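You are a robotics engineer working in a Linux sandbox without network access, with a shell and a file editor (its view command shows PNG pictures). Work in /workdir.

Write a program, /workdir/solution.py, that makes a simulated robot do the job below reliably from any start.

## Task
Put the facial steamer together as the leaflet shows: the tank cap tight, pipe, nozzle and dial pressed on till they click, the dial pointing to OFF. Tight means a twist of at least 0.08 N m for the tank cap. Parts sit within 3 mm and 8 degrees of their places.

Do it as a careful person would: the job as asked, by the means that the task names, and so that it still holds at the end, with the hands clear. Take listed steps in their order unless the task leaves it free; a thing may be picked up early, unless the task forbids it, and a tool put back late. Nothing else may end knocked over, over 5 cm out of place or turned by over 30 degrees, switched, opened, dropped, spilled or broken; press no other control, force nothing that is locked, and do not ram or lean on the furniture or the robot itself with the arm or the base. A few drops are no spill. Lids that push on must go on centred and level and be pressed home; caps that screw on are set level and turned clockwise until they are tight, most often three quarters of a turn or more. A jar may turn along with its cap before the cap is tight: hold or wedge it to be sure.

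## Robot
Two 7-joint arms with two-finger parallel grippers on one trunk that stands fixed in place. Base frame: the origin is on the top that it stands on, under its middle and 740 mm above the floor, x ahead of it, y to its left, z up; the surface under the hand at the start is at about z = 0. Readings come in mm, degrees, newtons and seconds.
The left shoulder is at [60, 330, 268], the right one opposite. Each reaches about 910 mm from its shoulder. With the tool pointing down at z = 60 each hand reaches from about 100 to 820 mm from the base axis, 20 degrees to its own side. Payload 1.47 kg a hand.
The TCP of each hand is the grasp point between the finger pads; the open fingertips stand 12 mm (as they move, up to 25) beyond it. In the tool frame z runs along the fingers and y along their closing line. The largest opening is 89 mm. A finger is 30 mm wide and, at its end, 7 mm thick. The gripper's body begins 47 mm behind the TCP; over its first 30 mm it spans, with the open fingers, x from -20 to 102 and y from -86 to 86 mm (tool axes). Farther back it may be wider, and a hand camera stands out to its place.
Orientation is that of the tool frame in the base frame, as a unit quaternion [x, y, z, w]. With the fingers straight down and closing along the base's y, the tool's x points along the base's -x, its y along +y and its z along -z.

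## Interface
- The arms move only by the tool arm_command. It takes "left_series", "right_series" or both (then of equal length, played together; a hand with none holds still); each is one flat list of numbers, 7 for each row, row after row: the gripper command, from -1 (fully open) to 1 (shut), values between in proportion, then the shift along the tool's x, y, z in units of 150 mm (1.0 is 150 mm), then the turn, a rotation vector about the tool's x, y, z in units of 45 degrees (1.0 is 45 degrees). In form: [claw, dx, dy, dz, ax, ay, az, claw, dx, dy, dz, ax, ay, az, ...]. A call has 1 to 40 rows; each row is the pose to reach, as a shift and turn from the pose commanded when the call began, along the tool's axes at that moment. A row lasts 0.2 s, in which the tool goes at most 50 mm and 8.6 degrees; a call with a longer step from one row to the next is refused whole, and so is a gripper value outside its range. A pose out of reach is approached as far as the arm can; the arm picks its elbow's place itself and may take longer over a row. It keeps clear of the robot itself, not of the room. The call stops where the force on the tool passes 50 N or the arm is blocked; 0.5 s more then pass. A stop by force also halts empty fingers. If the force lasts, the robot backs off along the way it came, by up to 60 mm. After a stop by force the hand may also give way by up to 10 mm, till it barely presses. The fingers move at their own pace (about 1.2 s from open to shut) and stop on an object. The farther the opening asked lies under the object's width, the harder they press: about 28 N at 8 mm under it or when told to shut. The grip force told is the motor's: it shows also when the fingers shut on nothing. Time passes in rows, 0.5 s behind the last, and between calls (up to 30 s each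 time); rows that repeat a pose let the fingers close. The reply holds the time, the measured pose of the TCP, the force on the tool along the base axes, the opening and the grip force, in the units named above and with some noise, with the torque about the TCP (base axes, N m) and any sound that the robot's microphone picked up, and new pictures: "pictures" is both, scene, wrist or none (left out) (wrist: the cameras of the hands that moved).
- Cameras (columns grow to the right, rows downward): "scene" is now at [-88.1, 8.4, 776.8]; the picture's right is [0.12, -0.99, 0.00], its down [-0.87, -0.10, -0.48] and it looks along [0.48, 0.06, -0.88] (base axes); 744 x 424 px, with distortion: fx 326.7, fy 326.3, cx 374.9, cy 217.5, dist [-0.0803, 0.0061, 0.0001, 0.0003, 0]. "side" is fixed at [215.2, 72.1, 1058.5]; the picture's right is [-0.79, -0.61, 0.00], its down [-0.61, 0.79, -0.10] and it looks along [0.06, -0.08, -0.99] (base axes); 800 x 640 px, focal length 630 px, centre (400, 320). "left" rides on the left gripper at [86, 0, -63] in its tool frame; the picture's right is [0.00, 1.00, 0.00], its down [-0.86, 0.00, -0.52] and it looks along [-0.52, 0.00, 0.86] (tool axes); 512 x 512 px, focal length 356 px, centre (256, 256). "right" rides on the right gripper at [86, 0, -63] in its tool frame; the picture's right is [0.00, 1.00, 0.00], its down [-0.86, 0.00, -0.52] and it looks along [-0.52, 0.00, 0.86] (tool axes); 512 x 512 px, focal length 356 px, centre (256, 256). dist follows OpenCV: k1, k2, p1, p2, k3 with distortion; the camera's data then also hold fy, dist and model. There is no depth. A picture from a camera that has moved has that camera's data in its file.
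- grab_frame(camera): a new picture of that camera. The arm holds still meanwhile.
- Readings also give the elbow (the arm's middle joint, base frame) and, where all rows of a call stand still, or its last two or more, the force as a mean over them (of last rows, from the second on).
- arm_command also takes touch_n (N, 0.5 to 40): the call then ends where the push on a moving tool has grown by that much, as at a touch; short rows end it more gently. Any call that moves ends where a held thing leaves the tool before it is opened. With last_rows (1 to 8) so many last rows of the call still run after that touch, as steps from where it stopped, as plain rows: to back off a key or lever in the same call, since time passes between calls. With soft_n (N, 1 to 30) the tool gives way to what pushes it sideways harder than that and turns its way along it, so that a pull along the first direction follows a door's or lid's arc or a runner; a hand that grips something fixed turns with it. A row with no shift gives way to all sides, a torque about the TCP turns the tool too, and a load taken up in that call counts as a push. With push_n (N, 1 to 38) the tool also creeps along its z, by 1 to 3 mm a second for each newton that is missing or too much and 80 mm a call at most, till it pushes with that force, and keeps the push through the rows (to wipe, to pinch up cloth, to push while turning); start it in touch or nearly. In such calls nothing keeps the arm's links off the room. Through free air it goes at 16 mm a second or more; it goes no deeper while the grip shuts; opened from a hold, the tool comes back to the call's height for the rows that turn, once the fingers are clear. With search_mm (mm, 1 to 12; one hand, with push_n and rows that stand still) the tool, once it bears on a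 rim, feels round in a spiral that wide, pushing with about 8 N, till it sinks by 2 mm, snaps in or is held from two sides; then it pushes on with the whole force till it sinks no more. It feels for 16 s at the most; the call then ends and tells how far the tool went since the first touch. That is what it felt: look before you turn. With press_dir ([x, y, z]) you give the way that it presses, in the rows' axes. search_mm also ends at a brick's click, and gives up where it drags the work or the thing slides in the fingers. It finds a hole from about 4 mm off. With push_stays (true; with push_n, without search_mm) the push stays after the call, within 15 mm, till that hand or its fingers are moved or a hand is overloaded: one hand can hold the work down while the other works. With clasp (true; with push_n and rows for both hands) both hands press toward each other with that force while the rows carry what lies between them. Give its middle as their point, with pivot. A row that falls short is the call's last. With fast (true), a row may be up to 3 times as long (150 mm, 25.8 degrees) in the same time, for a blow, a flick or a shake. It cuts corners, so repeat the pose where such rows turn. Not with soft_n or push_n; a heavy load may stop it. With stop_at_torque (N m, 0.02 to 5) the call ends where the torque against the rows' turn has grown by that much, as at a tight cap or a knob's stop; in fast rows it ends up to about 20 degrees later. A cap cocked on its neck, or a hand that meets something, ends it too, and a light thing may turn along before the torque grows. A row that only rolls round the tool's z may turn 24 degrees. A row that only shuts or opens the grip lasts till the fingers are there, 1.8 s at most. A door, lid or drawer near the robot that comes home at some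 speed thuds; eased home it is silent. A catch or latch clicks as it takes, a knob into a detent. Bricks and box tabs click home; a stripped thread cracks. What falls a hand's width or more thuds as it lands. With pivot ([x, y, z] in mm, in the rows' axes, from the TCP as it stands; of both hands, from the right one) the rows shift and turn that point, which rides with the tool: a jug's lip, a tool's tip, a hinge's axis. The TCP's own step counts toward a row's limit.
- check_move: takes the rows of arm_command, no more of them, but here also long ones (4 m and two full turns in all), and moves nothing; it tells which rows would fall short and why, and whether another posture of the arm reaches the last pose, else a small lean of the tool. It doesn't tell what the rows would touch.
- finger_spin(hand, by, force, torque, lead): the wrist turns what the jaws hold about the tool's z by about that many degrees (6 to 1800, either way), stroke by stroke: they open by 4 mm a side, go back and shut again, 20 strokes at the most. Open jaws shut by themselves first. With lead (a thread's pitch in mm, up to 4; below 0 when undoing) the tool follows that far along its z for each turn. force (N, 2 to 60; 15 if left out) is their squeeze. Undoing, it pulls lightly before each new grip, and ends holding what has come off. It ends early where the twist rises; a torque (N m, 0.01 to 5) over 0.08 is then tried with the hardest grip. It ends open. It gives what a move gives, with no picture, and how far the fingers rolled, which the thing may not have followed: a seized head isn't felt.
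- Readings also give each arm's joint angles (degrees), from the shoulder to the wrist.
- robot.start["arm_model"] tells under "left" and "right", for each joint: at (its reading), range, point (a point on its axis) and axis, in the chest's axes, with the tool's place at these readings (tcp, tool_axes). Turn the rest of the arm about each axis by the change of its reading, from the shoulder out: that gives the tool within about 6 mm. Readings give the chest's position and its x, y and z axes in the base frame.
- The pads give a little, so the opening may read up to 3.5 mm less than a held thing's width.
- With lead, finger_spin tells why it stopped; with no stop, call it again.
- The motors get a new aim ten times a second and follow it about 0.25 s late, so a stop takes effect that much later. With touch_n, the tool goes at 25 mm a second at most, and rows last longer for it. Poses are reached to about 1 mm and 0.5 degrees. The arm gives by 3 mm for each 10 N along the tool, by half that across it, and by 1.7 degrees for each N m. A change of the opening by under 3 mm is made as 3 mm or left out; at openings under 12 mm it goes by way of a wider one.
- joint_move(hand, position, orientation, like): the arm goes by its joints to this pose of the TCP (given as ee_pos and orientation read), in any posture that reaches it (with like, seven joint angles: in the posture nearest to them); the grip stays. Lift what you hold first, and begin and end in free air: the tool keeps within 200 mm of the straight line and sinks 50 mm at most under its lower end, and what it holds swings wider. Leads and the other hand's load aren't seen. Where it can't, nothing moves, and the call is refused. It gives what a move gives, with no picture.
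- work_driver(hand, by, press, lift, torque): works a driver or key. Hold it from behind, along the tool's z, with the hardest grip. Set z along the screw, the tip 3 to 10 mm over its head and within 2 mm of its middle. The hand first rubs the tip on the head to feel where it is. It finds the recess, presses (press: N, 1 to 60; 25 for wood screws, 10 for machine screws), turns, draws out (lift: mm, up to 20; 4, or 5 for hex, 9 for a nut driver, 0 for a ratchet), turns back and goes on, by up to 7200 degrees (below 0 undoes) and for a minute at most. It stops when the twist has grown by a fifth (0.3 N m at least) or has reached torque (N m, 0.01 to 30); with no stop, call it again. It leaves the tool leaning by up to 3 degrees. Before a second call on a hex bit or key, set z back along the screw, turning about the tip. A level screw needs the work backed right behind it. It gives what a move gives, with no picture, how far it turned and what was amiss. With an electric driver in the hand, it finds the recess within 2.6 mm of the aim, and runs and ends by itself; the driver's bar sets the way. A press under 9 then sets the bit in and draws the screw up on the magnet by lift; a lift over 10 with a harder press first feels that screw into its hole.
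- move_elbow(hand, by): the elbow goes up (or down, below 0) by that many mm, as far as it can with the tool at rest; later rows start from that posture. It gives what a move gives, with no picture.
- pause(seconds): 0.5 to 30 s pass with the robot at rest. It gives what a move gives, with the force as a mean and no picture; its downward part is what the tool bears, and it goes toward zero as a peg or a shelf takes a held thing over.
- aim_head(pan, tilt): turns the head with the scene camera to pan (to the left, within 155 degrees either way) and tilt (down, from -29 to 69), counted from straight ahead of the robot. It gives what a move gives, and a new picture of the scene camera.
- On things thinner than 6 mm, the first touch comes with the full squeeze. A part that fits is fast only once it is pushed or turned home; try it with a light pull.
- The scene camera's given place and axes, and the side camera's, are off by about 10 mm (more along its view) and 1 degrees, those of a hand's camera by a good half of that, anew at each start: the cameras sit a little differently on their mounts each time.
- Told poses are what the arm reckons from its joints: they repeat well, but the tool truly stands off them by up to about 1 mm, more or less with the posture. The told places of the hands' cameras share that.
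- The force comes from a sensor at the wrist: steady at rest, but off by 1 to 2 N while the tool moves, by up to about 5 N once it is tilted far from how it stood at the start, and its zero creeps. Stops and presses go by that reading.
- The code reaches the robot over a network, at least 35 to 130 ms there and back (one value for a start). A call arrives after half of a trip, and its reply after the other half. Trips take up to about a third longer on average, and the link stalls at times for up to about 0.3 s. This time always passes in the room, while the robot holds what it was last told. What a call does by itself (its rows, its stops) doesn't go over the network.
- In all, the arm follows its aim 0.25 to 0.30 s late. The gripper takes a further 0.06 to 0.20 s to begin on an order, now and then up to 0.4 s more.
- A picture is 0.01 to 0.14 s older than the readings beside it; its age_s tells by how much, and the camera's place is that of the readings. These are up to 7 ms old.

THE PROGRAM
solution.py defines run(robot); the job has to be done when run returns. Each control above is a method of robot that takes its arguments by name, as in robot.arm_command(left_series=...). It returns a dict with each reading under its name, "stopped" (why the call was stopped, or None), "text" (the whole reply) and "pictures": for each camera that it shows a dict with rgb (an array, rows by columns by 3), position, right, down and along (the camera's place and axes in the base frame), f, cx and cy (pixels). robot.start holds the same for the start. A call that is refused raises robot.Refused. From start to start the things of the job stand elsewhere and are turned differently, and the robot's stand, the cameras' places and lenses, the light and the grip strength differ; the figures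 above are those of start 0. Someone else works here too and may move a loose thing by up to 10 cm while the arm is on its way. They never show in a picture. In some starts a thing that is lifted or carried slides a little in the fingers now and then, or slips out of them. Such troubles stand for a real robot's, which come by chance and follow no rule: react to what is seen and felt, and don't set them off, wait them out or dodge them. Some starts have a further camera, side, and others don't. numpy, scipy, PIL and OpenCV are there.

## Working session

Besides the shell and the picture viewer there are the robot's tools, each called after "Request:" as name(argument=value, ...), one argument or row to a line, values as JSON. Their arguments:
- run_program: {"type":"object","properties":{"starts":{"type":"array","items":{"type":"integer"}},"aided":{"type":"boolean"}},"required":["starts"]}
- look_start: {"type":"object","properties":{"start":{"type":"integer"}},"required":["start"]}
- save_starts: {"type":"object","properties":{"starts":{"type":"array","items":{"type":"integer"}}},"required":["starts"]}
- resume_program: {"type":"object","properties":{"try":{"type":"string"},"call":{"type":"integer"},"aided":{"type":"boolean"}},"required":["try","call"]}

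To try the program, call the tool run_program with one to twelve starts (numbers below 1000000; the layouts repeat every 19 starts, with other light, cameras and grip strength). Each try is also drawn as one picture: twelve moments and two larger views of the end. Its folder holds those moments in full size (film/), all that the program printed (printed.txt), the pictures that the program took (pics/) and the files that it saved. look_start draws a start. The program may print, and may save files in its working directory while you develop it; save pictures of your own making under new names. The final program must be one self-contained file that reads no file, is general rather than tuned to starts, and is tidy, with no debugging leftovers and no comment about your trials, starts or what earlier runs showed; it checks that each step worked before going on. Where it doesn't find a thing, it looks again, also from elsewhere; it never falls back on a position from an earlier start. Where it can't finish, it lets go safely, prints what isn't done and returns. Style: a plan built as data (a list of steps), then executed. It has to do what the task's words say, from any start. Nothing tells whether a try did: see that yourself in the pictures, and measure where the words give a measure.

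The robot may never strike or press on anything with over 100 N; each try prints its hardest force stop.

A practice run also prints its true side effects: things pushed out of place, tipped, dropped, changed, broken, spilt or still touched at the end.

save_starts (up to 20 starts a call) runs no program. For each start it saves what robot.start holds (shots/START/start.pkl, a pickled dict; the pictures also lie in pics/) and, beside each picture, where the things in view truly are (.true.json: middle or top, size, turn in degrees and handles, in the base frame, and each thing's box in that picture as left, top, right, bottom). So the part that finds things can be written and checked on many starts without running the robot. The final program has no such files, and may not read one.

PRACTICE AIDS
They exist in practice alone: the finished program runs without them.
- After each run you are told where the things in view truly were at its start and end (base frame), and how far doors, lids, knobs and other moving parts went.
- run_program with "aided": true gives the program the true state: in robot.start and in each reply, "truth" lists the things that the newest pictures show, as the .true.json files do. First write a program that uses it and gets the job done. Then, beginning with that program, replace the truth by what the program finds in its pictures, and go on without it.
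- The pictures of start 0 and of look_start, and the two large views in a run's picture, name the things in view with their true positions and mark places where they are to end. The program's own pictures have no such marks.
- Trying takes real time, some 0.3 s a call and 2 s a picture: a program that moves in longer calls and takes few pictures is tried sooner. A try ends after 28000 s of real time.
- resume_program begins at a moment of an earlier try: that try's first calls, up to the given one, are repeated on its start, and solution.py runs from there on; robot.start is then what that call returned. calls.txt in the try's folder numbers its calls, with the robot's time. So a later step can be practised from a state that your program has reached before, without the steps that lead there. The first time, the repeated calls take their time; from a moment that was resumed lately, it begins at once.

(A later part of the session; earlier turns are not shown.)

```bash
cd /workdir && cat src/d_hand.py src/e_bench.py
```

```text
# ----------------------------------------------------------------------------
# A hand
# ----------------------------------------------------------------------------

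class Trouble(Exception):
    """Something went otherwise than planned."""


POINTING_DOWN = tipped(180)
CAMERA = np.array([86.0, 0.0, -63.0])   # roughly, in the tool frame; enough to aim it
SHOULDER_HEIGHT, WRIST_LENGTH, WRIST_OFFSET = 268.0, 247.0, 76.0
WRIST_LIMIT = 165.0
FOLDED, STRETCHED = 106.0, 640.0        # the least and the greatest way from shoulder to wrist
ROW_SHIFT, ROW_TURN = 40.0, 8.0
GIVE_DOWN, GIVE_ASIDE, BEND = 0.5, 0.3, 0.22  # mm for each newton: along a push, across it, and outward under it


def yaw_of(tool):
    return bearing(tool[:, 1]) - 90.0


@dataclass(eq=False)
class Load:
    """A part in the fingers."""
    part: Thing
    pose: np.ndarray    # in the tool frame
    width: float
    rest: np.ndarray    # how it would be put down


class Hand:
    def __init__(self, robot, side):
        self.robot, self.side = robot, side
        self.outward = 1 if side == "left" else -1
        self.base = np.array([60.0, 330.0 * self.outward, 0.0])
        self.mount = None       # the camera's pose on the wrist
        self.white = 1.0        # the camera's colour cast
        self.calibrated = False
        self.load = None
        self.clicked = False    # whether a click was heard since it last took something
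        self.read(robot.start)
        self.aim, self.opening = self.tool, self.width  # as last commanded

    def read(self, reply):
        side = self.side
        turn = Rotation.from_quat(reply[f"{side}_orientation"]).as_rotvec(degrees=True)
        self.tool = pose(reply[f"{side}_ee_pos"], turn)
        self.elbow = np.array(reply[f"{side}_elbow"], float)
        self.force = np.array(reply.get(f"{side}_mean force", reply[f"{side}_force"]), float)
        self.torque = np.array(reply[f"{side}_ft_torque"], float)
        self.width = reply[f"{side}_width"]
        self.last_joint = reply[f"{side}_joint angles"][-1] * self.outward
        self.stopped = reply.get("stopped")
        self.clicked |= any(line.startswith("heard") and ("snap" in line or "click" in line)
                            for line in reply.get("text", "").splitlines())

    # The shape of the arm

    def polar(self, tool):
        """A pose as bearing and distance from the arm's base, height, wrist angle and lean."""
        offset = tool[:3, 3] - self.base
        lean = turn_of(inverse(spun(yaw_of(tool)) @ POINTING_DOWN) @ tool)
        return np.array([bearing(offset), math.hypot(*offset[:2]), offset[2], self.wrist_angle(tool), *lean])

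    def from_polar(self, angle, radius, height, wrist=0.0, *lean):
        spot = self.base + heading(angle) * radius + UP * height
        return upright(*spot, angle + 180 + wrist) @ POINTING_DOWN @ pose(turn=lean or (0, 0, 0))

    def wrist_angle(self, tool):
        """Zero with the camera on the side away from the arm's base, in the middle of the wrist's range."""
        return wrap(yaw_of(tool) - bearing(tool[:3, 3] - self.base) - 180)

    def facing(self, where):
        """How a thing is turned, counted from the line from the arm's base to it."""
        return bearing(where[:, 0]) - bearing(where[:3, 3] - self.base)

    def stretch(self, tool):
        """How far the wrist is from the shoulder at this pose."""
        x, y, z = apply(inverse(tool), self.base + UP * SHOULDER_HEIGHT)
        return math.hypot(math.hypot(x, y) - WRIST_OFFSET, z + WRIST_LENGTH)

    def limbs(self):
        """The arm as lines, each with the radius that it fills round it."""
        shoulder = self.base + UP * SHOULDER_HEIGHT
        camera, wrist = apply(self.tool, [CAMERA, (0, 0, -WRIST_LENGTH)])
        return [(self.base, shoulder, 70), (shoulder, self.elbow, 80), (self.elbow, wrist, 80),
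                (wrist, self.tool[:3, 3], 70), (wrist, camera, 50)]

    def route(self, start, goal, rows=1):
        """Poses on an arc round the arm's base, along which the wrist stays within its range."""
        first = self.polar(start)
        if start is self.aim:
            first[3] = self.last_joint + wrap(first[3] - self.last_joint)
        change = self.polar(goal) - first
        if abs(wrap(change[3])) < 10:
            change[3] = wrap(change[3])
        length = math.hypot(math.radians(change[0]) * (first[1] + max(change[1], 0)), *change[1:3])
        angle = abs(change[0] + change[3]) + np.linalg.norm(change[4:])
        count = math.ceil(max(length / ROW_SHIFT, angle / ROW_TURN, 1) / rows)
        return [self.from_polar(*(first + change * (k + 1) / count)) for k in range(count)]

    def overlooking(self, point, height, wrist):
        """The pose at this height from which the camera sees a point, clear of the fingers and what they hold."""
        yaw = bearing(point - self.base) + 180 + wrist
        back = (height - CAMERA[2] - point[2]) * (0.2 if self.load else 0.55) - CAMERA[0]
        return upright(*(point - heading(yaw) * back)[:2], height, yaw) @ POINTING_DOWN

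    def hang(self):
        """How far the hand or its load may reach below the TCP."""
        if self.load is None:
            return 35.0
        return max(35.0, np.linalg.norm(apply(self.load.pose, self.load.part.skin), axis=1).max())

    def carried(self):
        """The pose of its load."""
        return self.tool @ self.load.pose

    # Moves

    def series(self, poses):
        """Rows through these poses. Their turn runs on past half a circle, without a jump."""
        claw, turn, rows = np.clip(1 - 2 * self.opening / FULL_OPENING, -1, 1), np.zeros(3), []
        for step in (inverse(self.aim) @ where for where in poses):
            least = turn_of(step)
            axis = least / (np.linalg.norm(least) + 1e-9)
            turn = least + 360 * round((turn - least) @ axis / 360) * axis
            rows += [claw, *step[:3, 3] / 150, *turn / 45]
        return {f"{self.side}_series": [float(value) for value in rows]}

    def path(self, stops, rows=1):
        """Poses along the routes from stop to stop, so many rows apart."""
        return [where for start, goal in zip((self.aim, *stops), stops) for where in self.route(start, goal, rows)]

    def reaches(self, path):
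        try:
            return "fall short" not in self.robot.check_move(**self.series(path))["text"]
        except self.robot.Refused:
            return False

    def play(self, poses, **options):
        """Runs rows through these poses, and keeps track of the commanded pose, which the robot does not tell."""
        reply = self.robot.arm_command(**self.series(poses), **options)
        self.read(reply)
        goal = poses[-1]
        if "push_n" in options:
            self.aim = raised(goal, self.tool[2, 3] - GIVE_DOWN * self.force[2] - goal[2, 3])
        elif goal is not self.aim:
            on_goal = alike(goal, self.tool, 1.5, 1.5) and not self.stopped
            self.aim = shifted(goal, 0.3 * (self.tool - goal)[:3, 3]) if on_goal else self.tool
        if self.load and abs(self.width - self.load.width) > 4:
            name = self.load.part.name
            self.let_go()
            raise Trouble(f"the {name} left the fingers")
        return reply

    def rest(self, seconds):
        """Waits in free air, and takes the pose that the hand then has for the commanded one."""
        self.read(self.robot.pause(seconds=seconds))
        self.aim = self.tool

    def move(self, goal, within=3.0):
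        for _ in range(3):
            poses = self.route(self.aim, goal) + [goal]
            for first in range(0, len(poses), 20):
                self.play(poses[first:first + 20])
                if self.stopped:
                    raise Trouble(f"the {self.side} hand was stopped on its way")
            if alike(goal, self.tool, within, 1.5):
                return
        if not alike(goal, self.tool, max(within, 3), 2):
            raise Trouble(f"the {self.side} hand fell short")

    def unfold(self):
        """Tips the wrist away from the shoulder, as an arm that is folded to its end may not get straight up."""
        for _ in range(6):
            if self.stretch(self.tool) < FOLDED + 15:
                steps = [raised(self.aim, 5) @ pose(turn=4 * heading(angle)) for angle in range(0, 360, 30)]
                self.play([max(steps, key=self.stretch)] * 2, touch_n=10)

    def rise(self, height):
        if self.tool[2, 3] < height - 3:
            self.move(raised(self.tool, height - self.tool[2, 3]), within=12)

    def feel(self, drop, force=4.0, shift=1.5):
        """Goes straight down by at most drop, or up if that is below 0; tells whether a touch ended it."""
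        count = int(np.clip(math.ceil(abs(drop) / shift), 1, 40))
        self.play([raised(self.aim, -drop * (k + 1) / count) for k in range(count)], touch_n=force)
        return bool(self.stopped)

    def lower(self, goal, within=3.0):
        """Lines up over a goal, and comes down on it so gently that a thing in the way is felt."""
        drop = max(self.aim[2, 3] - goal[2, 3], 0)
        if not alike(raised(goal, drop), self.tool, 0.7, 0.7):
            self.move(raised(goal, drop))
        if self.feel(self.aim[2, 3] - goal[2, 3], force=7, shift=5) and self.tool[2, 3] > goal[2, 3] + 2:
            raise Trouble(f"the {self.side} hand met something on its way down")
        if not alike(goal, self.tool, within, 1.5):
            self.move(goal, within)

    def set_opening(self, opening):
        self.opening = opening
        self.play([self.aim] * 3)

    def let_go(self):
        self.load = None
        self.set_opening(min(self.width + RELEASE, FULL_OPENING))

    def push(self, force, line=None):
        """Presses straight down. The arm bends outward under the load; given a pose, it is kept over that."""
        aside = np.zeros(3)
        if line is not None and self.force[2] > 3:
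            outward = heading(bearing(self.tool[:3, 3] - self.base))
            aside = (line - self.tool)[:3, 3] + GIVE_ASIDE * self.force - BEND * (force - self.force[2]) * outward
        poses = [shifted(self.aim, aside * LEVEL * min((k + 1) / 3, 1)) for k in range(7)]
        self.play(poses, push_n=force, press_dir=[float(value) for value in -UP @ self.aim[:3, :3]])

    def look(self):
        picture = self.play([self.aim], pictures="wrist")["pictures"][self.side]
        self.wrist = told_camera(picture)
        self.wrist[:3, 3] = self.tool[:3, 3]
        if self.mount is None:
            self.mount = inverse(self.wrist) @ told_camera(picture)
        own = placed(fingers(self.width), self.tool)
        if self.load:
            own += placed(self.load.part.model, self.carried())
        return View(picture, self.wrist @ self.mount, self.white, own)


# ----------------------------------------------------------------------------
# The bench: what is known of the things on it, and how the hands get about
# ----------------------------------------------------------------------------

LOOKOUT = 295.0         # the greatest height of the TCP
HEAD_STAND = [((0, 0, 0), (0, 0, 40), 66), ((-20, 0, 100), (55, 0, 100), 40), ((-22, 0, 0), (-22, 0, 800), 45)]
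WORKSPACE = ((-500, -750, -1000), (380, 620, 1000))     # the hands stay in it; from where the body first stood
HAND_HULL = skin_of(HAND_BODY + fingers(40), 35.0)


class Bench:
    def __init__(self, robot):
        self.robot = robot
        self.hands = [Hand(robot, side) for side in ("left", "right")]
        self.hand = self.hands[0]   # the one at work; the other is parked
        self.body = None
        self.stood = None           # the body's pose before a hand moved it
        self.leaflet = None
        self.workspace = None
        self.trays = []
        self.loose = {}             # part: its pose in the base frame
        self.mounted = {}           # part: its pose in the body's frame
        self.home = set()           # the mounted parts that were felt to be home

    # What stands where

    def assembly(self, parts):
        """The model of these mounted parts, in the body's frame."""
        return [item for part in parts for item in placed(part.model, self.mounted[part])]

    def scene(self, *without):
        steamer = BODY.model + self.assembly(part for part in self.mounted if part not in without)
        scene = placed(LEAFLET.model, self.leaflet) + ([] if BODY in without else placed(steamer, self.body))
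        scene += [item for tray in self.trays for item in placed(TRAY_SOLIDS, tray)]
        return scene + [item for part, where in self.loose.items() if part not in without
                        for item in placed(part.model, where)]

    def top(self, parts):
        return max((self.mounted[part][2, 3] + part.height for part in parts), default=0.0)

    def grounded(self, spots):
        """The spots, each at the height of what is under it."""
        for tray in self.trays:
            spots[(np.abs(apply(inverse(tray), spots)[:, :2]) < (118, 88)).all(axis=1), 2] = TRAY_FLOOR
        spots[(np.abs(apply(inverse(self.body), spots)[:, :2]) < (85, 62)).all(axis=1), 2] = DECK
        return spots

    def in_seat(self, part, where):
        """Whether a part has entered its seat, where it may hold on so that the body would follow if it were lifted."""
        seat = SEATS[part]
        return stands(where) and span(where[:, 3], apply(self.body, seat.spot)) < 6 and where[2, 3] < seat.mouth

    def missing(self):
        held = self.hand.load and self.hand.load.part
        return [part for part in PARTS if part not in (*self.loose, *self.mounted, held)]

    # Getting about

    def leeway(self, tool):
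        """How far the hand at work would be from the rest of the robot, the leaflet and the workspace's bounds."""
        points = apply(tool, HAND_HULL)
        other = self.hands[self.hand is self.hands[0]]
        limbs = [*HEAD_STAND, (self.hand.base, self.hand.base + UP * SHOULDER_HEIGHT, 55)]
        limbs += [(start, end, radius + 30) for start, end, radius in other.limbs()]
        (board, where), = placed(LEAFLET.model, self.leaflet)
        return min(board.outside(apply(inverse(where), points)).min() - 35, -self.workspace.outside(points).max(),
                   *(distance(points, start, end) - radius for start, end, radius in limbs))

    def above(self, tool):
        """The pose over this one at which the hand and its load clear all parts."""
        clear = max(TRAY_FLOOR + PIPE.height, self.top(self.mounted) + 8) + 20 + self.hand.hang()
        return raised(tool, max(min(clear, LOOKOUT) - tool[2, 3], 0))

    def can_reach(self, goal):
        """Whether the hand at work gets to a pose by way of the heights."""
        hand = self.hand
        stops = self.above(hand.tool), self.above(goal), goal
        least = min(self.leeway(hand.tool) - 5, 0)
        return all(self.leeway(tool) > least for tool in hand.path(stops)) and hand.reaches(hand.path(stops, 4))

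    def fly(self, goal):
        """Up, across, and no farther down than is clear of all parts."""
        self.hand.rise(self.above(self.hand.tool)[2, 3])
        self.hand.move(self.above(goal))

    def park(self, hand):
        """Takes a hand high up and well to its side of the body, ahead of its own base."""
        aside = 0 if self.body is None else 400 + (self.body[1, 3] - hand.base[1]) * hand.outward
        angle = math.degrees(math.asin(np.clip(aside / 320, 0.05, 0.85)))
        spot = hand.from_polar(angle * hand.outward, 320, LOOKOUT)
        if not alike(spot, hand.tool, 30, 10):
            hand.move(raised(hand.tool, LOOKOUT - hand.tool[2, 3]), within=12)
            hand.opening = 40.0
            hand.move(spot)

    def hands_for(self, *points):
        """Sets each hand to work in turn that sees truly and is near enough to all points, the nearest first."""
        able = [self.hand] if self.hand.load else [hand for hand in self.hands if hand.calibrated]
        ways = {hand: np.array([span(point, hand.base) for point in points]) for hand in able}
        for hand in sorted(able, key=lambda hand: (ways[hand] ** 4).sum()):
            if ways[hand].max() < 620:
                yield self.use(hand)

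    def use(self, hand):
        if hand is not self.hand:
            self.park(self.hand)
            self.hand = hand
            hand.rest(0.5)
        return hand

    def overlook(self, point, height, wrist=0.0):
        """A view of a point, from as near this height and wrist angle as can be; None if no hand gets there."""
        for hand in self.hands_for(point):
            lengthened = hand_skin(FULL_OPENING) + (0, 0, hand.hang() - 10)
            approach, scene, options = Approach(self, lengthened, wrist), self.scene(), []
            for z, angle in product(np.arange(height, LOOKOUT + 1, 30), range(-160, 161, 20)):
                tool = hand.overlooking(point, z, angle)
                eye = apply(tool, CAMERA)
                hidden = cast(scene, eye, np.array([point - eye]))[0][0] < 0.85
                options.append(((z - height) / 25 + 8 * hidden + ((angle - wrist) / 50) ** 2, tool))
            goal = approach.cheapest(options)
            if goal is not None:
                hand.opening = hand.opening if hand.load else 70.0
                self.fly(goal)
                if hand.tool[2, 3] > goal[2, 3] + 5:
                    hand.lower(goal)
                return hand.look()
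        return None


class Approach:
    """Rates poses of the hand at work among the things round it."""

    def __init__(self, bench, skin, wrist=0.0, without=()):
        self.bench, self.hand, self.skin, self.wrist = bench, bench.hand, skin, wrist
        self.relief = Relief(bench.scene(*without))
        self.reached = {}

    def cost(self, tool):
        wrist, stretch = self.hand.wrist_angle(tool), self.hand.stretch(tool)
        if abs(wrist) > WRIST_LIMIT or not FOLDED < stretch < STRETCHED:
            return math.inf
        room = self.relief.room(apply(tool, self.skin))
        leeway = room and self.bench.leeway(tool)
        if leeway <= 0:
            return math.inf
        blind = self.relief.room(apply(tool, segment(CAMERA, np.array([40.0, 0, -15]), 4)[0])) < 10
        return (60 / room + 4 * blind + 0.2 * (180 - tilt_of(tool)) + ((wrist - self.wrist) / 80) ** 2
                + (max(50 - leeway, 0) / 25) ** 2 + (max(135 - stretch, 0) / 15) ** 2)

    def in_reach(self, tool):
        key = tuple(np.round(tool, 2).ravel())
        if key not in self.reached:
            self.reached[key] = self.bench.can_reach(tool)
        return self.reached[key]

    def cheapest(self, options, tries=30):
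        """Of poses, each with a cost of its own, the one in reach that costs least in all; None if there is none."""
        rated = [(own + self.cost(tool), tool) for own, tool in options]
        return next((tool for tool in ranked(rated, tries) if self.in_reach(tool)), None)


def ranked(options, count):
    """The cheapest of options that come each behind its cost."""
    return [option for cost, option in sorted(options, key=lambda item: item[0])[:count] if cost < math.inf]
```

```bash
cd /workdir && cat src/f_find.py src/b_things.py
```

```text
# ----------------------------------------------------------------------------
# Finding the body, and setting the cameras true by it
# ----------------------------------------------------------------------------

ASTRAY = 130.0                          # how far from its last place a thing is looked for first
CLEAR, SURE, LIKELY = 0.75, 0.6, 0.48   # the support that needs no second look, that finds, and that confirms a thing
HEAD_AIMS = ((0, 63), (0, 63), (-30, 63), (30, 63), (0, 45))
WORK_AREA = (280, -60)
CALIBRATION_VIEWS = (  # the TCP's height, the wrist's angle, and how far to the side of the body the camera looks
    (175, -80, 35), (175, 80, -35), (130, 0, 45), (130, 0, -45))


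def best(sightings, support, shown=0.55):
    """The sighting with the most evidence, of those with enough support that show enough of the thing."""
    return max((s for s in sightings if s.support >= support and s.shown >= shown),
               key=lambda s: s.evidence, default=None)


def on_table(where):
    return upright(*where[:2, 3], 0, bearing(where[:, 0]))


def scan_body(bench, view, reach, sweep, lifts=(0,), slack=(8, 8, 1, 0, 0, 5)):
    """The body within reach and sweep of its last pose; where the camera is not yet true it may seem lifted."""
    thing = Thing("assembly", BODY.model + bench.assembly(bench.mounted), 60, BODY.height)
    rests = [rest for lift in lifts for rest in turns(upright(0, 0, lift, bearing(bench.body[:, 0])), sweep, 3, 72)]
    guesses = scan(view, thing, rests, patch(bench.body[:3, 3], reach, BODY.grain), BODY.grain)
    return best([refine([view], thing.model, guess, [], slack, 6) for guess in guesses], SURE, 0.4)


def see_body(bench, view):
    """Brings the body's pose up to date; tells whether the hand can go on as planned."""
    last = on_table(bench.body)
    found = refine([view], BODY.model + bench.assembly(bench.mounted), last, [], (2, 2, 0.2, 0, 0, 2), 6)
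    if found.shown < 0.15:
        return True
    found = best([found], LIKELY, 0) or scan_body(bench, view, 20, 20)
    if found is None:
        refind_body(bench)
        return False
    bench.body = found.pose
    return alike(last, found.pose, 4, 4)


def refind_body(bench):
    for height, wrist in ((230, 0), (LOOKOUT, 0), (LOOKOUT, 80), (LOOKOUT, -80)):
        view = bench.overlook(bench.body[:3, 3] + UP * DECK, height, wrist)
        found = view and scan_body(bench, view, ASTRAY + 20, 120)
        if found:
            bench.body = found.pose
            return
    raise Trouble("the body is not to be seen")


def shot_of_body(bench, height, wrist, aside, reach, sweep):
    """One of the shots that solve_mount takes; None if the hand does not get there or does not see the body."""
    hand = bench.hand
    goals = [hand.overlooking(bench.body[:3, 3] + UP * DECK, height + rise, wrist) @ pose((0, aside, 0))
             for rise in (0, 40) if height + rise <= LOOKOUT]
    goal = next((goal for goal in goals if bench.leeway(goal) > 0 and hand.reaches(hand.path([goal], 4))), None)
    if goal is None:
        return None
    hand.opening = FULL_OPENING
    hand.move(goal)
    view = hand.look()
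    found = scan_body(bench, view, reach, sweep, (-12, 0, 12), (10, 10, 10, 1, 1, 5))
    if found is None:
        return None
    bench.body = on_table(found.pose)
    hand.white = hand.white * colour_cast(view, found.pose)
    return view, hand.wrist, found.pose


def colour_cast(view, body):
    """The colour that the body's white deck has in a view."""
    colour = np.linalg.solve(CHANNELS, view.colour(apply(body, patch((0, 0), 60, 5) + UP * DECK)))
    return colour / colour.mean()


def calibrate(bench, hand):
    """Finds how a hand's camera sits on its wrist, from views of the body all round."""
    bench.use(hand)
    for wrist in (0, 0, 60, -60):
        hand.rise(LOOKOUT)
        shots = [shot_of_body(bench, LOOKOUT, wrist, 0, ASTRAY + 20, 90)]
        if shots[0]:
            shots += [shot_of_body(bench, *view, 30, 16) for view in CALIBRATION_VIEWS]
        shots = [shot for shot in shots if shot]
        if len(shots) >= 4:
            mount, body, support = solve_mount(shots, hand.mount)
            if support > SURE:
                hand.mount, hand.calibrated, bench.body = mount, True, body
                return


def head_view(bench, pan, tilt):
    picture = bench.robot.aim_head(pan=pan, tilt=tilt)["pictures"]["scene"]
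    return View(picture, told_camera(picture))


def find_leaflet(bench):
    """The pose of the leaflet behind the body; if it is not to be seen, as near a one as leaves room to work."""
    behind = bench.body[:3, 3] + (280, 0, 0)
    for tilt in (55, 45):
        view = head_view(bench, bearing(behind), tilt)
        guesses = scan(view, LEAFLET, turns(spun(-90), 70, LEAFLET.grain, 250), patch(behind, 220, 8), LEAFLET.grain)
        found = best([refine([view], LEAFLET.model, guess, [], (20, 20, 0, 0, 0, 10), 6) for guess in guesses], LIKELY)
        if found:
            return found.pose
    return upright(*behind - (60, 0, 0), -90)


def body_guesses(bench):
    """Poses at which the head camera makes out the body, the likeliest of each picture first."""
    spots = patch(WORK_AREA, 420, 5)
    spots = spots[np.abs(spots[:, 0] - WORK_AREA[0]) < 200]
    for pan, tilt in HEAD_AIMS:
        view = head_view(bench, pan, tilt)
        sightings = [refine([view], BODY.model, guess, [], (20, 20, 10, 0, 0, 10))
                     for guess in scan(view, BODY, turns(ORIGIN, 360, 9, 110), spots, 5)]
        yield from ranked([(-s.support, on_table(s.pose)) for s in sightings if s.support > LIKELY], 2)
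        park_both(bench)


def park_both(bench, _=None):
    for hand in bench.hands:
        bench.park(hand)


def find_body(bench, _):
    """Finds the body, and sets the camera of each hand that is near enough to work on it."""
    for guess in body_guesses(bench):
        bench.body, bench.workspace = guess, Box(*guess[:3, 3] + WORKSPACE)
        park_both(bench)
        bench.leaflet = find_leaflet(bench)
        near = [hand for hand in bench.hands if span(guess[:, 3], hand.base) < 510]
        for hand in near:
            calibrate(bench, hand)
        if any(hand.calibrated for hand in near):
            return
    raise Trouble("the body is not to be seen")


# ----------------------------------------------------------------------------
# Finding the loose things
# ----------------------------------------------------------------------------

CROSS = np.array([(0, 0, 0), (1, 0, 0), (-1, 0, 0), (0, 1, 0), (0, -1, 0)]) / 3  # in a part's widths
SEATED_SLACK = (1, 1, 1, 4, 4)


def scan_tray(bench, view, centre):
    guesses = scan(view, TRAY, turns(ORIGIN, TRAY.period, TRAY.grain, 110), patch(centre, 200, TRAY.grain), TRAY.grain)
    found = best([refine([view], TRAY.model, guess, placed(BODY.model, bench.body), (20, 20, 0, 0, 0, 10), 6)
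                  for guess in guesses if gap(guess, bench.body) > 120], LIKELY)
    if found:
        bench.trays = [tray for tray in bench.trays if gap(tray, found.pose) > 150] + [found.pose]
    return found


def fit_part(bench, views, part, guess):
    """The part's pose near a guess; it has no support where the colour is wrong or another part stands."""
    slack = (5, 5, 2 * (len(views) > 1), 0, 0, 20 if part.period else 0)
    if lies(guess):
        slack = (5, 5, 3, 6, 6, 15)
    elif bench.in_seat(part, guess):
        slack = SEATED_SLACK + slack[5:]
    found = refine(views, part.model, guess, bench.scene(), slack)
    middle = apply(found.pose, part.middle)
    taken = any(span(middle, apply(where, other.middle)) < 0.7 * (part.radius + other.radius)
                for other, where in bench.loose.items() if other is not part)
    if taken or not any(view.tinted(middle + CROSS * part.width, part.tints) for view in views):
        found.support = 0.0
    return found


def scan_part(bench, view, part, centre, reach, falls=()):
    """Sightings of a part within reach of a point, upright or fallen in one of these ways."""
    guesses = []
    for tilt, roll in ((0, 0), *falls):
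        rest = part.resting(tilt, roll)
        step = part.grain * (1.4 if lies(rest) else 1)
        spots = bench.grounded(patch(centre, reach, step))
        middles = spots + apply(rest, part.middle)
        open_to_view = cast(placed(LEAFLET.model, bench.leaflet), view.eye, middles - view.eye)[0] > 1
        spots = spots[open_to_view & view.tinted(middles[:, None] + CROSS * part.width, part.tints)]
        rests = turns(rest, 360, step, part.height / 2) if lies(rest) else turns(rest, part.period, step, 24)
        guesses += scan(view, part, rests, spots, step)
    return [fit_part(bench, [view], part, guess) for guess in guesses]


def study(bench, part, guesses):
    """Tries guesses at one place, and their reverses, against views from three sides; tells whether one holds."""
    middle, height = apply(guesses[0], part.middle), max(part.top(guesses[0]) + 60, 150)
    views = [view for wrist in (-80, 0, 80) if (view := bench.overlook(middle, height, wrist))]
    guesses = guesses + [guess @ pose(2 * part.middle, (180, 0, 0)) for guess in guesses]
    found = views and best([fit_part(bench, views, part, guess) for guess in guesses], LIKELY)
    if found:
        note(bench, views[-1], part, fit_part(bench, views, part, found.pose).pose)
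    return bool(found)


def note(bench, view, part, where):
    """Records a loose part's pose. The dial keeps the yaw that it had until its mark is read anew."""
    if part is DIAL and stands(where):
        where = upright(*where[:3, 3], bearing(bench.loose.get(DIAL, where)[:, 0]))
        marked = read_mark(view, where)
        where = where if marked is None else marked
    bench.loose[part] = where


def track(bench, view, part):
    """Brings a loose part's pose up to date; tells whether it is found, or is out of the view's sight."""
    last = bench.loose[part]
    there = fit_part(bench, [view], part, last)
    if there.shown < 0.5 or (not stands(last) and there.support > LIKELY):
        return True
    found = (best([there], SURE, 0) or best(scan_part(bench, view, part, last[:3, 3], ASTRAY), SURE)
             or best([there], LIKELY, 0))
    if found:
        note(bench, view, part, found.pose)
    return found is not None


def track_round(bench, view, part):
    """Tracks a part and its neighbours; tells whether all stand where they stood. Forgets the part if it is gone."""
    known = {other: where for other, where in bench.loose.items() if gap(where, bench.loose[part]) < 200}
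    if part not in [other for other in PARTS if other in known and track(bench, view, other)]:
        del bench.loose[part]
        return False
    stayed = all(alike(where, bench.loose[other], 5, 12 if other is part else 360) for other, where in known.items())
    if not stayed:
        scan_tray(bench, view, bench.loose[part][:3, 3])
    return stayed


def find_parts(bench, _):
    """Looks for a tray on either side of the body and for the parts in them, and then for any part still missing."""
    places = [bench.body[:3, 3] * LEVEL + (0, side * 290, 0) for side in (bench.hand.outward, -bench.hand.outward)]
    for wrist, place in product((0, 80, -80), places):
        view = bench.overlook(place, LOOKOUT, wrist) if bench.missing() else None
        tray = view and scan_tray(bench, view, place)
        view = tray and bench.overlook(tray.pose[:3, 3], 220, wrist)
        for part in bench.missing() if view else ():
            neutral = part.tints <= {"white", "dark"}
            found = best(scan_part(bench, view, part, tray.pose[:3, 3], 140), CLEAR if neutral else SURE)
            if found:
                note(bench, view, part, found.pose)
    for part in bench.missing():
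        hunt(bench, part)


def hunt(bench, part):
    """Looks all over the table for a part that may have fallen, first under the hand."""
    seat, here, tried = SEATS[part], bench.hand.tool[:3, 3] * LEVEL, []
    grid = [bench.body[:3, 3] * LEVEL + (x, y, 0) for x in (-80, 120) for y in range(-460, 461, 230)]
    for wrist, point in product((0, 90, -90), [here] + sorted(grid, key=lambda point: span(point, here))):
        view = bench.overlook(point, LOOKOUT, wrist)
        if view is None:
            continue
        sightings = scan_part(bench, view, part, point, 220, part.falls)
        sightings += [fit_part(bench, [view], part, bench.body @ seat.pose(foot))
                      for foot in np.arange(seat.foot, seat.mouth + 1, 4.0)]
        guesses = ranked([(-s.support, s.pose) for s in sightings if s.support > LIKELY and s.shown > 0.4], 6)
        middles = [apply(guess, part.middle) for guess in guesses]
        for middle in middles:
            if all(span(middle, other) > 20 for other in tried):
                tried.append(middle)
                if study(bench, part, list(compress(guesses, [span(middle, other) < 30 for other in middles]))):
                    return
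    raise Trouble(f"the {part.name} is not to be seen")


# ----------------------------------------------------------------------------
# The things of the job. Each has its origin under its middle, on its own axis.
# ----------------------------------------------------------------------------

@dataclass(frozen=True, eq=False)
class Thing:
    name: str
    model: list
    radius: float           # of the circle round its footprint
    height: float
    period: float = 0.0     # the turn after which it looks the same; 0 for a round thing
    grain: float = 1.5      # how finely a picture has to be scanned for it
    width: float = 0.0      # between the fingers
    flank: tuple = ()       # the heights between which it is that wide
    grip: float = 0.0       # the height of the fingertips on it when it is set on
    yaws: tuple = tuple(range(0, 360, 15))  # of the hand on it
    hollow: float = 0.0     # the opening with which the fingertips press on its top
    falls: tuple = ((90, 0), (180, 0))      # tilt and roll of the ways it can rest after a fall, on its side first

    @cached_property
    def skin(self):
        return skin_of(self.model, 3.0)

    @property
    def tints(self):
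        return {solid.tint for solid, _ in self.model}

    @property
    def middle(self):
        return UP * self.height / 2

    def top(self, where):
        return apply(where, self.skin)[:, 2].max()

    def resting(self, tilt=0.0, roll=0.0):
        """Its pose on a floor at height zero, with its middle over the origin."""
        rest = tipped(tilt) @ pose(-self.middle, (0, 0, roll))
        return raised(rest, -apply(rest, self.skin)[:, 2].min())


def ring(outer, inner, low, high, tint, at, bevel=2.0):
    return turned([(outer, low), (outer, high), (inner + bevel, high), (inner, high - bevel), (inner, low)],
                  tint, pose(at))


def peg(radius, height, tint):
    return turned([(0, 0), (radius - 1, 0), (radius, 1), (radius, height - 1), (radius - 1, height), (0, height)], tint)


TRAY_FLOOR = 4.0
DECK = 45.0
WELL, SOCKET, SHAFT = (-42, 22, 0), (44, 22, 0), (0, -37, 0)

TRAY = Thing("tray", block((-119, -89, 2), (119, 89, 13), tint="grey", trust=0.2), 150, 14, period=180, grain=8)
TRAY_SOLIDS = block((-120, -90, 0), (120, 90, TRAY_FLOOR)) + [wall for side in (-1, 1) for wall in (
    block((-120, side * 85, 0), (120, side * 90, 14)) + block((side * 115, -90, 0), (side * 120, 90, 14)))]
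BODY = Thing("body",
             block((-85, -62.5, 0), (85, 62.5, DECK), tint="white", trust=0.1)
             + ring(31.5, 26.4, DECK, 63, "pink", WELL)
             + ring(11.5, 8.3, DECK, 53, "dark", WELL, bevel=1.5)
             + ring(21, 15.3, DECK, 62, "pink", SOCKET)
             + turned([(3, DECK), (3, 56), (0, 56)], "white", pose(SHAFT), trust=0.3),
             106, 63, period=360, grain=3)
LEAFLET = Thing("leaflet", placed(block((-210, 0, 0), (210, 2, 297), tint="white", trust=0.1),
                                  pose((0, -92, 0), (-27, 0, 0))), 230, 265, period=360, grain=10)
FILTER = Thing("filter", peg(8, 30, "dark"), 8, 30, width=16, flank=(2, 28), grip=19.5, falls=((90, 0),))
TANK = Thing("tank",
             turned([(12, 0), (26, 0), (26, 76), (14, 85), (14, 96.8), (13, 98), (0, 98)], "blue"),
             26, 98, grain=2, width=52, flank=(5, 72), grip=50, falls=((90, 0),))
CAP = Thing("cap",
            turned([(0, 14), (14.5, 14), (14.5, 0), (18, 0), (18, 16), (17, 17), (0, 17)], "white"),
            18, 17, width=36, flank=(1, 16), grip=5.5)
PIPE = Thing("pipe",
             turned([(10, 0), (15, 0), (15, 99), (14, 100), (11.5, 100), (10, 98.5), (10, 0)], "white")
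             + turned([(15, 82), (20, 82), (20, 86), (15, 86)], "pink"),
             20, 100, grain=2, width=30, flank=(5, 78), grip=87, hollow=14, falls=((86.5, 0), (180, 0)))
BASKET = Thing("basket",
               turned([(0, 0), (8.8, 0), (9.8, 1), (9.8, 18.2), (14.5, 18.2), (14.5, 28), (7.6, 28), (6, 26.4), (6, 3),
                       (0, 3)], "green"),
               14.5, 28, width=29, flank=(18, 28), grip=19.5, falls=((75, 0), (180, 0)))
WICK = Thing("wick", peg(5.8, 37, "yellow"), 6, 37, width=12, flank=(2, 35), grip=26.5, falls=((90, 0),))
NOZZLE = Thing("nozzle",
               turned([(15.3, 0), (20, 0), (20, 50.3), (18.5, 56.5), (14.1, 62), (7.5, 65.5), (0, 66.5)], "pink",
                      smooth=True)
               + turned([(10.9, 0), (14.6, 34.8), (0, 34.8)], "pink", pose((0, 0, 47.5), (68, 0, 0))),
               20, 66, period=360, grain=2, width=40, flank=(2, 50), grip=25, yaws=(90, 270),
               falls=((90, 10), (90, 170)))
DIAL = Thing("dial",
             turned([(0, 11), (3.3, 11), (3.3, 0), (12, 0), (12, 16), (11, 17), (0, 17)], "pink"),
             12, 17, width=24, flank=(1, 16), grip=3, yaws=tuple(np.arange(0, 360, 7.5)))
PARTS = [TANK, NOZZLE, PIPE, BASKET, DIAL, WICK, FILTER, CAP]  # the most telling looks first


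LEANS = (0, -8, 8, -15, 15, -22, 22, -30, 30, -38, 38, -46, 46, -54, 54)
STROKE = 125.0  # the wrist's angle at either end of a stroke on the cap


@dataclass(frozen=True)
class Seat:
    """Where a part belongs on the body."""
    spot: tuple
    foot: float             # the height of its underside when it is home
    mouth: float            # the height at which it begins to enter
    onto: tuple = ()        # the parts that it goes on, in or over
    push: float = 8.0       # the push with which it is set on
    clicks: bool = False
    aimed: bool = False     # whether it has to point the way that the body does
    leans: tuple = LEANS    # those that the hand may have when it sets the part on
    wrist: float = 0.0      # the angle that the wrist had best have then

    def pose(self, foot=None):
        return upright(*self.spot[:2], self.foot if foot is None else foot)


SEATS = {
    FILTER: Seat(WELL, 45, 53, push=14),
    TANK: Seat(WELL, 45, 63, (FILTER,)),
    CAP: Seat(WELL, 130, 143, (TANK,), leans=(0,), wrist=STROKE),
    PIPE: Seat(SOCKET, 45, 62, clicks=True),
    BASKET: Seat(SOCKET, 127, 145, (PIPE,)),
    WICK: Seat(SOCKET, 130, 155, (PIPE, BASKET)),
    NOZZLE: Seat(SOCKET, 131, 145, (PIPE, BASKET, WICK), push=14, clicks=True, aimed=True),
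    DIAL: Seat(SHAFT, 45, 54, clicks=True, aimed=True),
}


# ----------------------------------------------------------------------------
# The gripper, in the tool frame, and its poses on a part, in the part's frame.
# A hand that leans by more than zero has its camera on the upper side.
# ----------------------------------------------------------------------------

FULL_OPENING = 88.8
FINGER_ROOM = 13.0          # how much wider than a part the fingers open to take it
RELEASE = 9.0               # and to let it go
SQUEEZE = 10.0              # how much narrower than a part they are told to shut
PAD_HALF_WIDTH, PAD_LENGTH = 15.0, 30.0
HAND_BODY = (block((-27, -52, -44), (27, 52, -80))
             + block((-38, -54, -80), (38, 54, -200))
             + block((-56, -18, -82), (-38, 18, -118))
             + block((-50, -50, -200), (50, 50, -295))
             + block((70, -24, -56), (108, 24, -100))
             + block((38, -15, -95), (100, 15, -130)))


def fingertip(opening):
    """How far the fingertips stand beyond the TCP."""
    return float(np.interp(opening, (0, 12, 24, 36, 52, 70, 89), (24.4, 25.3, 25.2, 24.6, 22.7, 18.5, 12.3)))


def lowest_fingertip(tool, opening):
    """The height of the fingertips' lower end with the tool at this pose."""
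    return apply(tool, [(side * PAD_HALF_WIDTH, 0, fingertip(opening)) for side in (-1, 1)])[:, 2].min()


def fingers(opening):
    tip, inner, half = fingertip(opening), opening / 2, PAD_HALF_WIDTH
    return [box for side in (-1, 1) for box in (
        block((-half, side * inner, tip), (half, side * (inner + 7), tip - 12))
        + block((-half, side * inner, tip - 12), (half, side * (inner + 13), tip - 55))
        + block((-11, side * (inner + 5), tip - 30), (11, side * (inner + 30), tip - 55))
        + block((-11, side * inner, tip - 55), (11, side * (0.7 * inner + 54), tip - 100)))]


@cache
def hand_skin(opening):
    return np.vstack([skin_of(fingers(opening), 4.0), skin_of(HAND_BODY, 9.0)])


def touching(height, yaw, lean, opening, aside):
    """The lower end of the fingertips at this height, and this far to the side of the part's axis."""
    side = 1 if lean >= 0 else -1
    return (spun(yaw) @ pose((side * aside, 0, height)) @ tipped(180 + lean)
            @ pose((side * PAD_HALF_WIDTH, 0, -fingertip(opening))))


def gripping(part, yaw, lean):
    """The grip with which a part is set on. The more the hand leans, the nearer its axis is to the pads' corner."""
    aside = min(PAD_HALF_WIDTH, 3 / max(abs(math.tan(math.radians(lean))), 0.01))
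    return touching(part.grip, yaw, lean, part.width, aside)


def pressing(part, yaw, lean):
    """The fingertips on the middle of a part's top."""
    return touching(part.height, yaw, lean, part.hollow, 1.5 if lean else PAD_HALF_WIDTH)


def fits(part, grip):
    """Whether no more of a part than its flank is in the hand's way."""
    skin = apply(inverse(grip), part.skin)
    return not any(box.contains(skin).any() for box, _ in fingers(part.width + 2) + HAND_BODY)


def purchase(part, grip):
    """The length of a part's flank that lies between the pads."""
    tip = fingertip(part.width)
    pads = Box((-PAD_HALF_WIDTH, -1, tip), (PAD_HALF_WIDTH, 1, tip - PAD_LENGTH))
    return int(pads.contains(apply(inverse(grip), UP * np.arange(*part.flank)[:, None])).sum())


def off_floor(grip, opening, rest, clearance):
    """The grip, drawn back so far that the fingertips clear the floor on which the part has this rest."""
    return inverse(rest) @ raised(rest @ grip, max(clearance - lowest_fingertip(rest @ grip, opening), 0))
```

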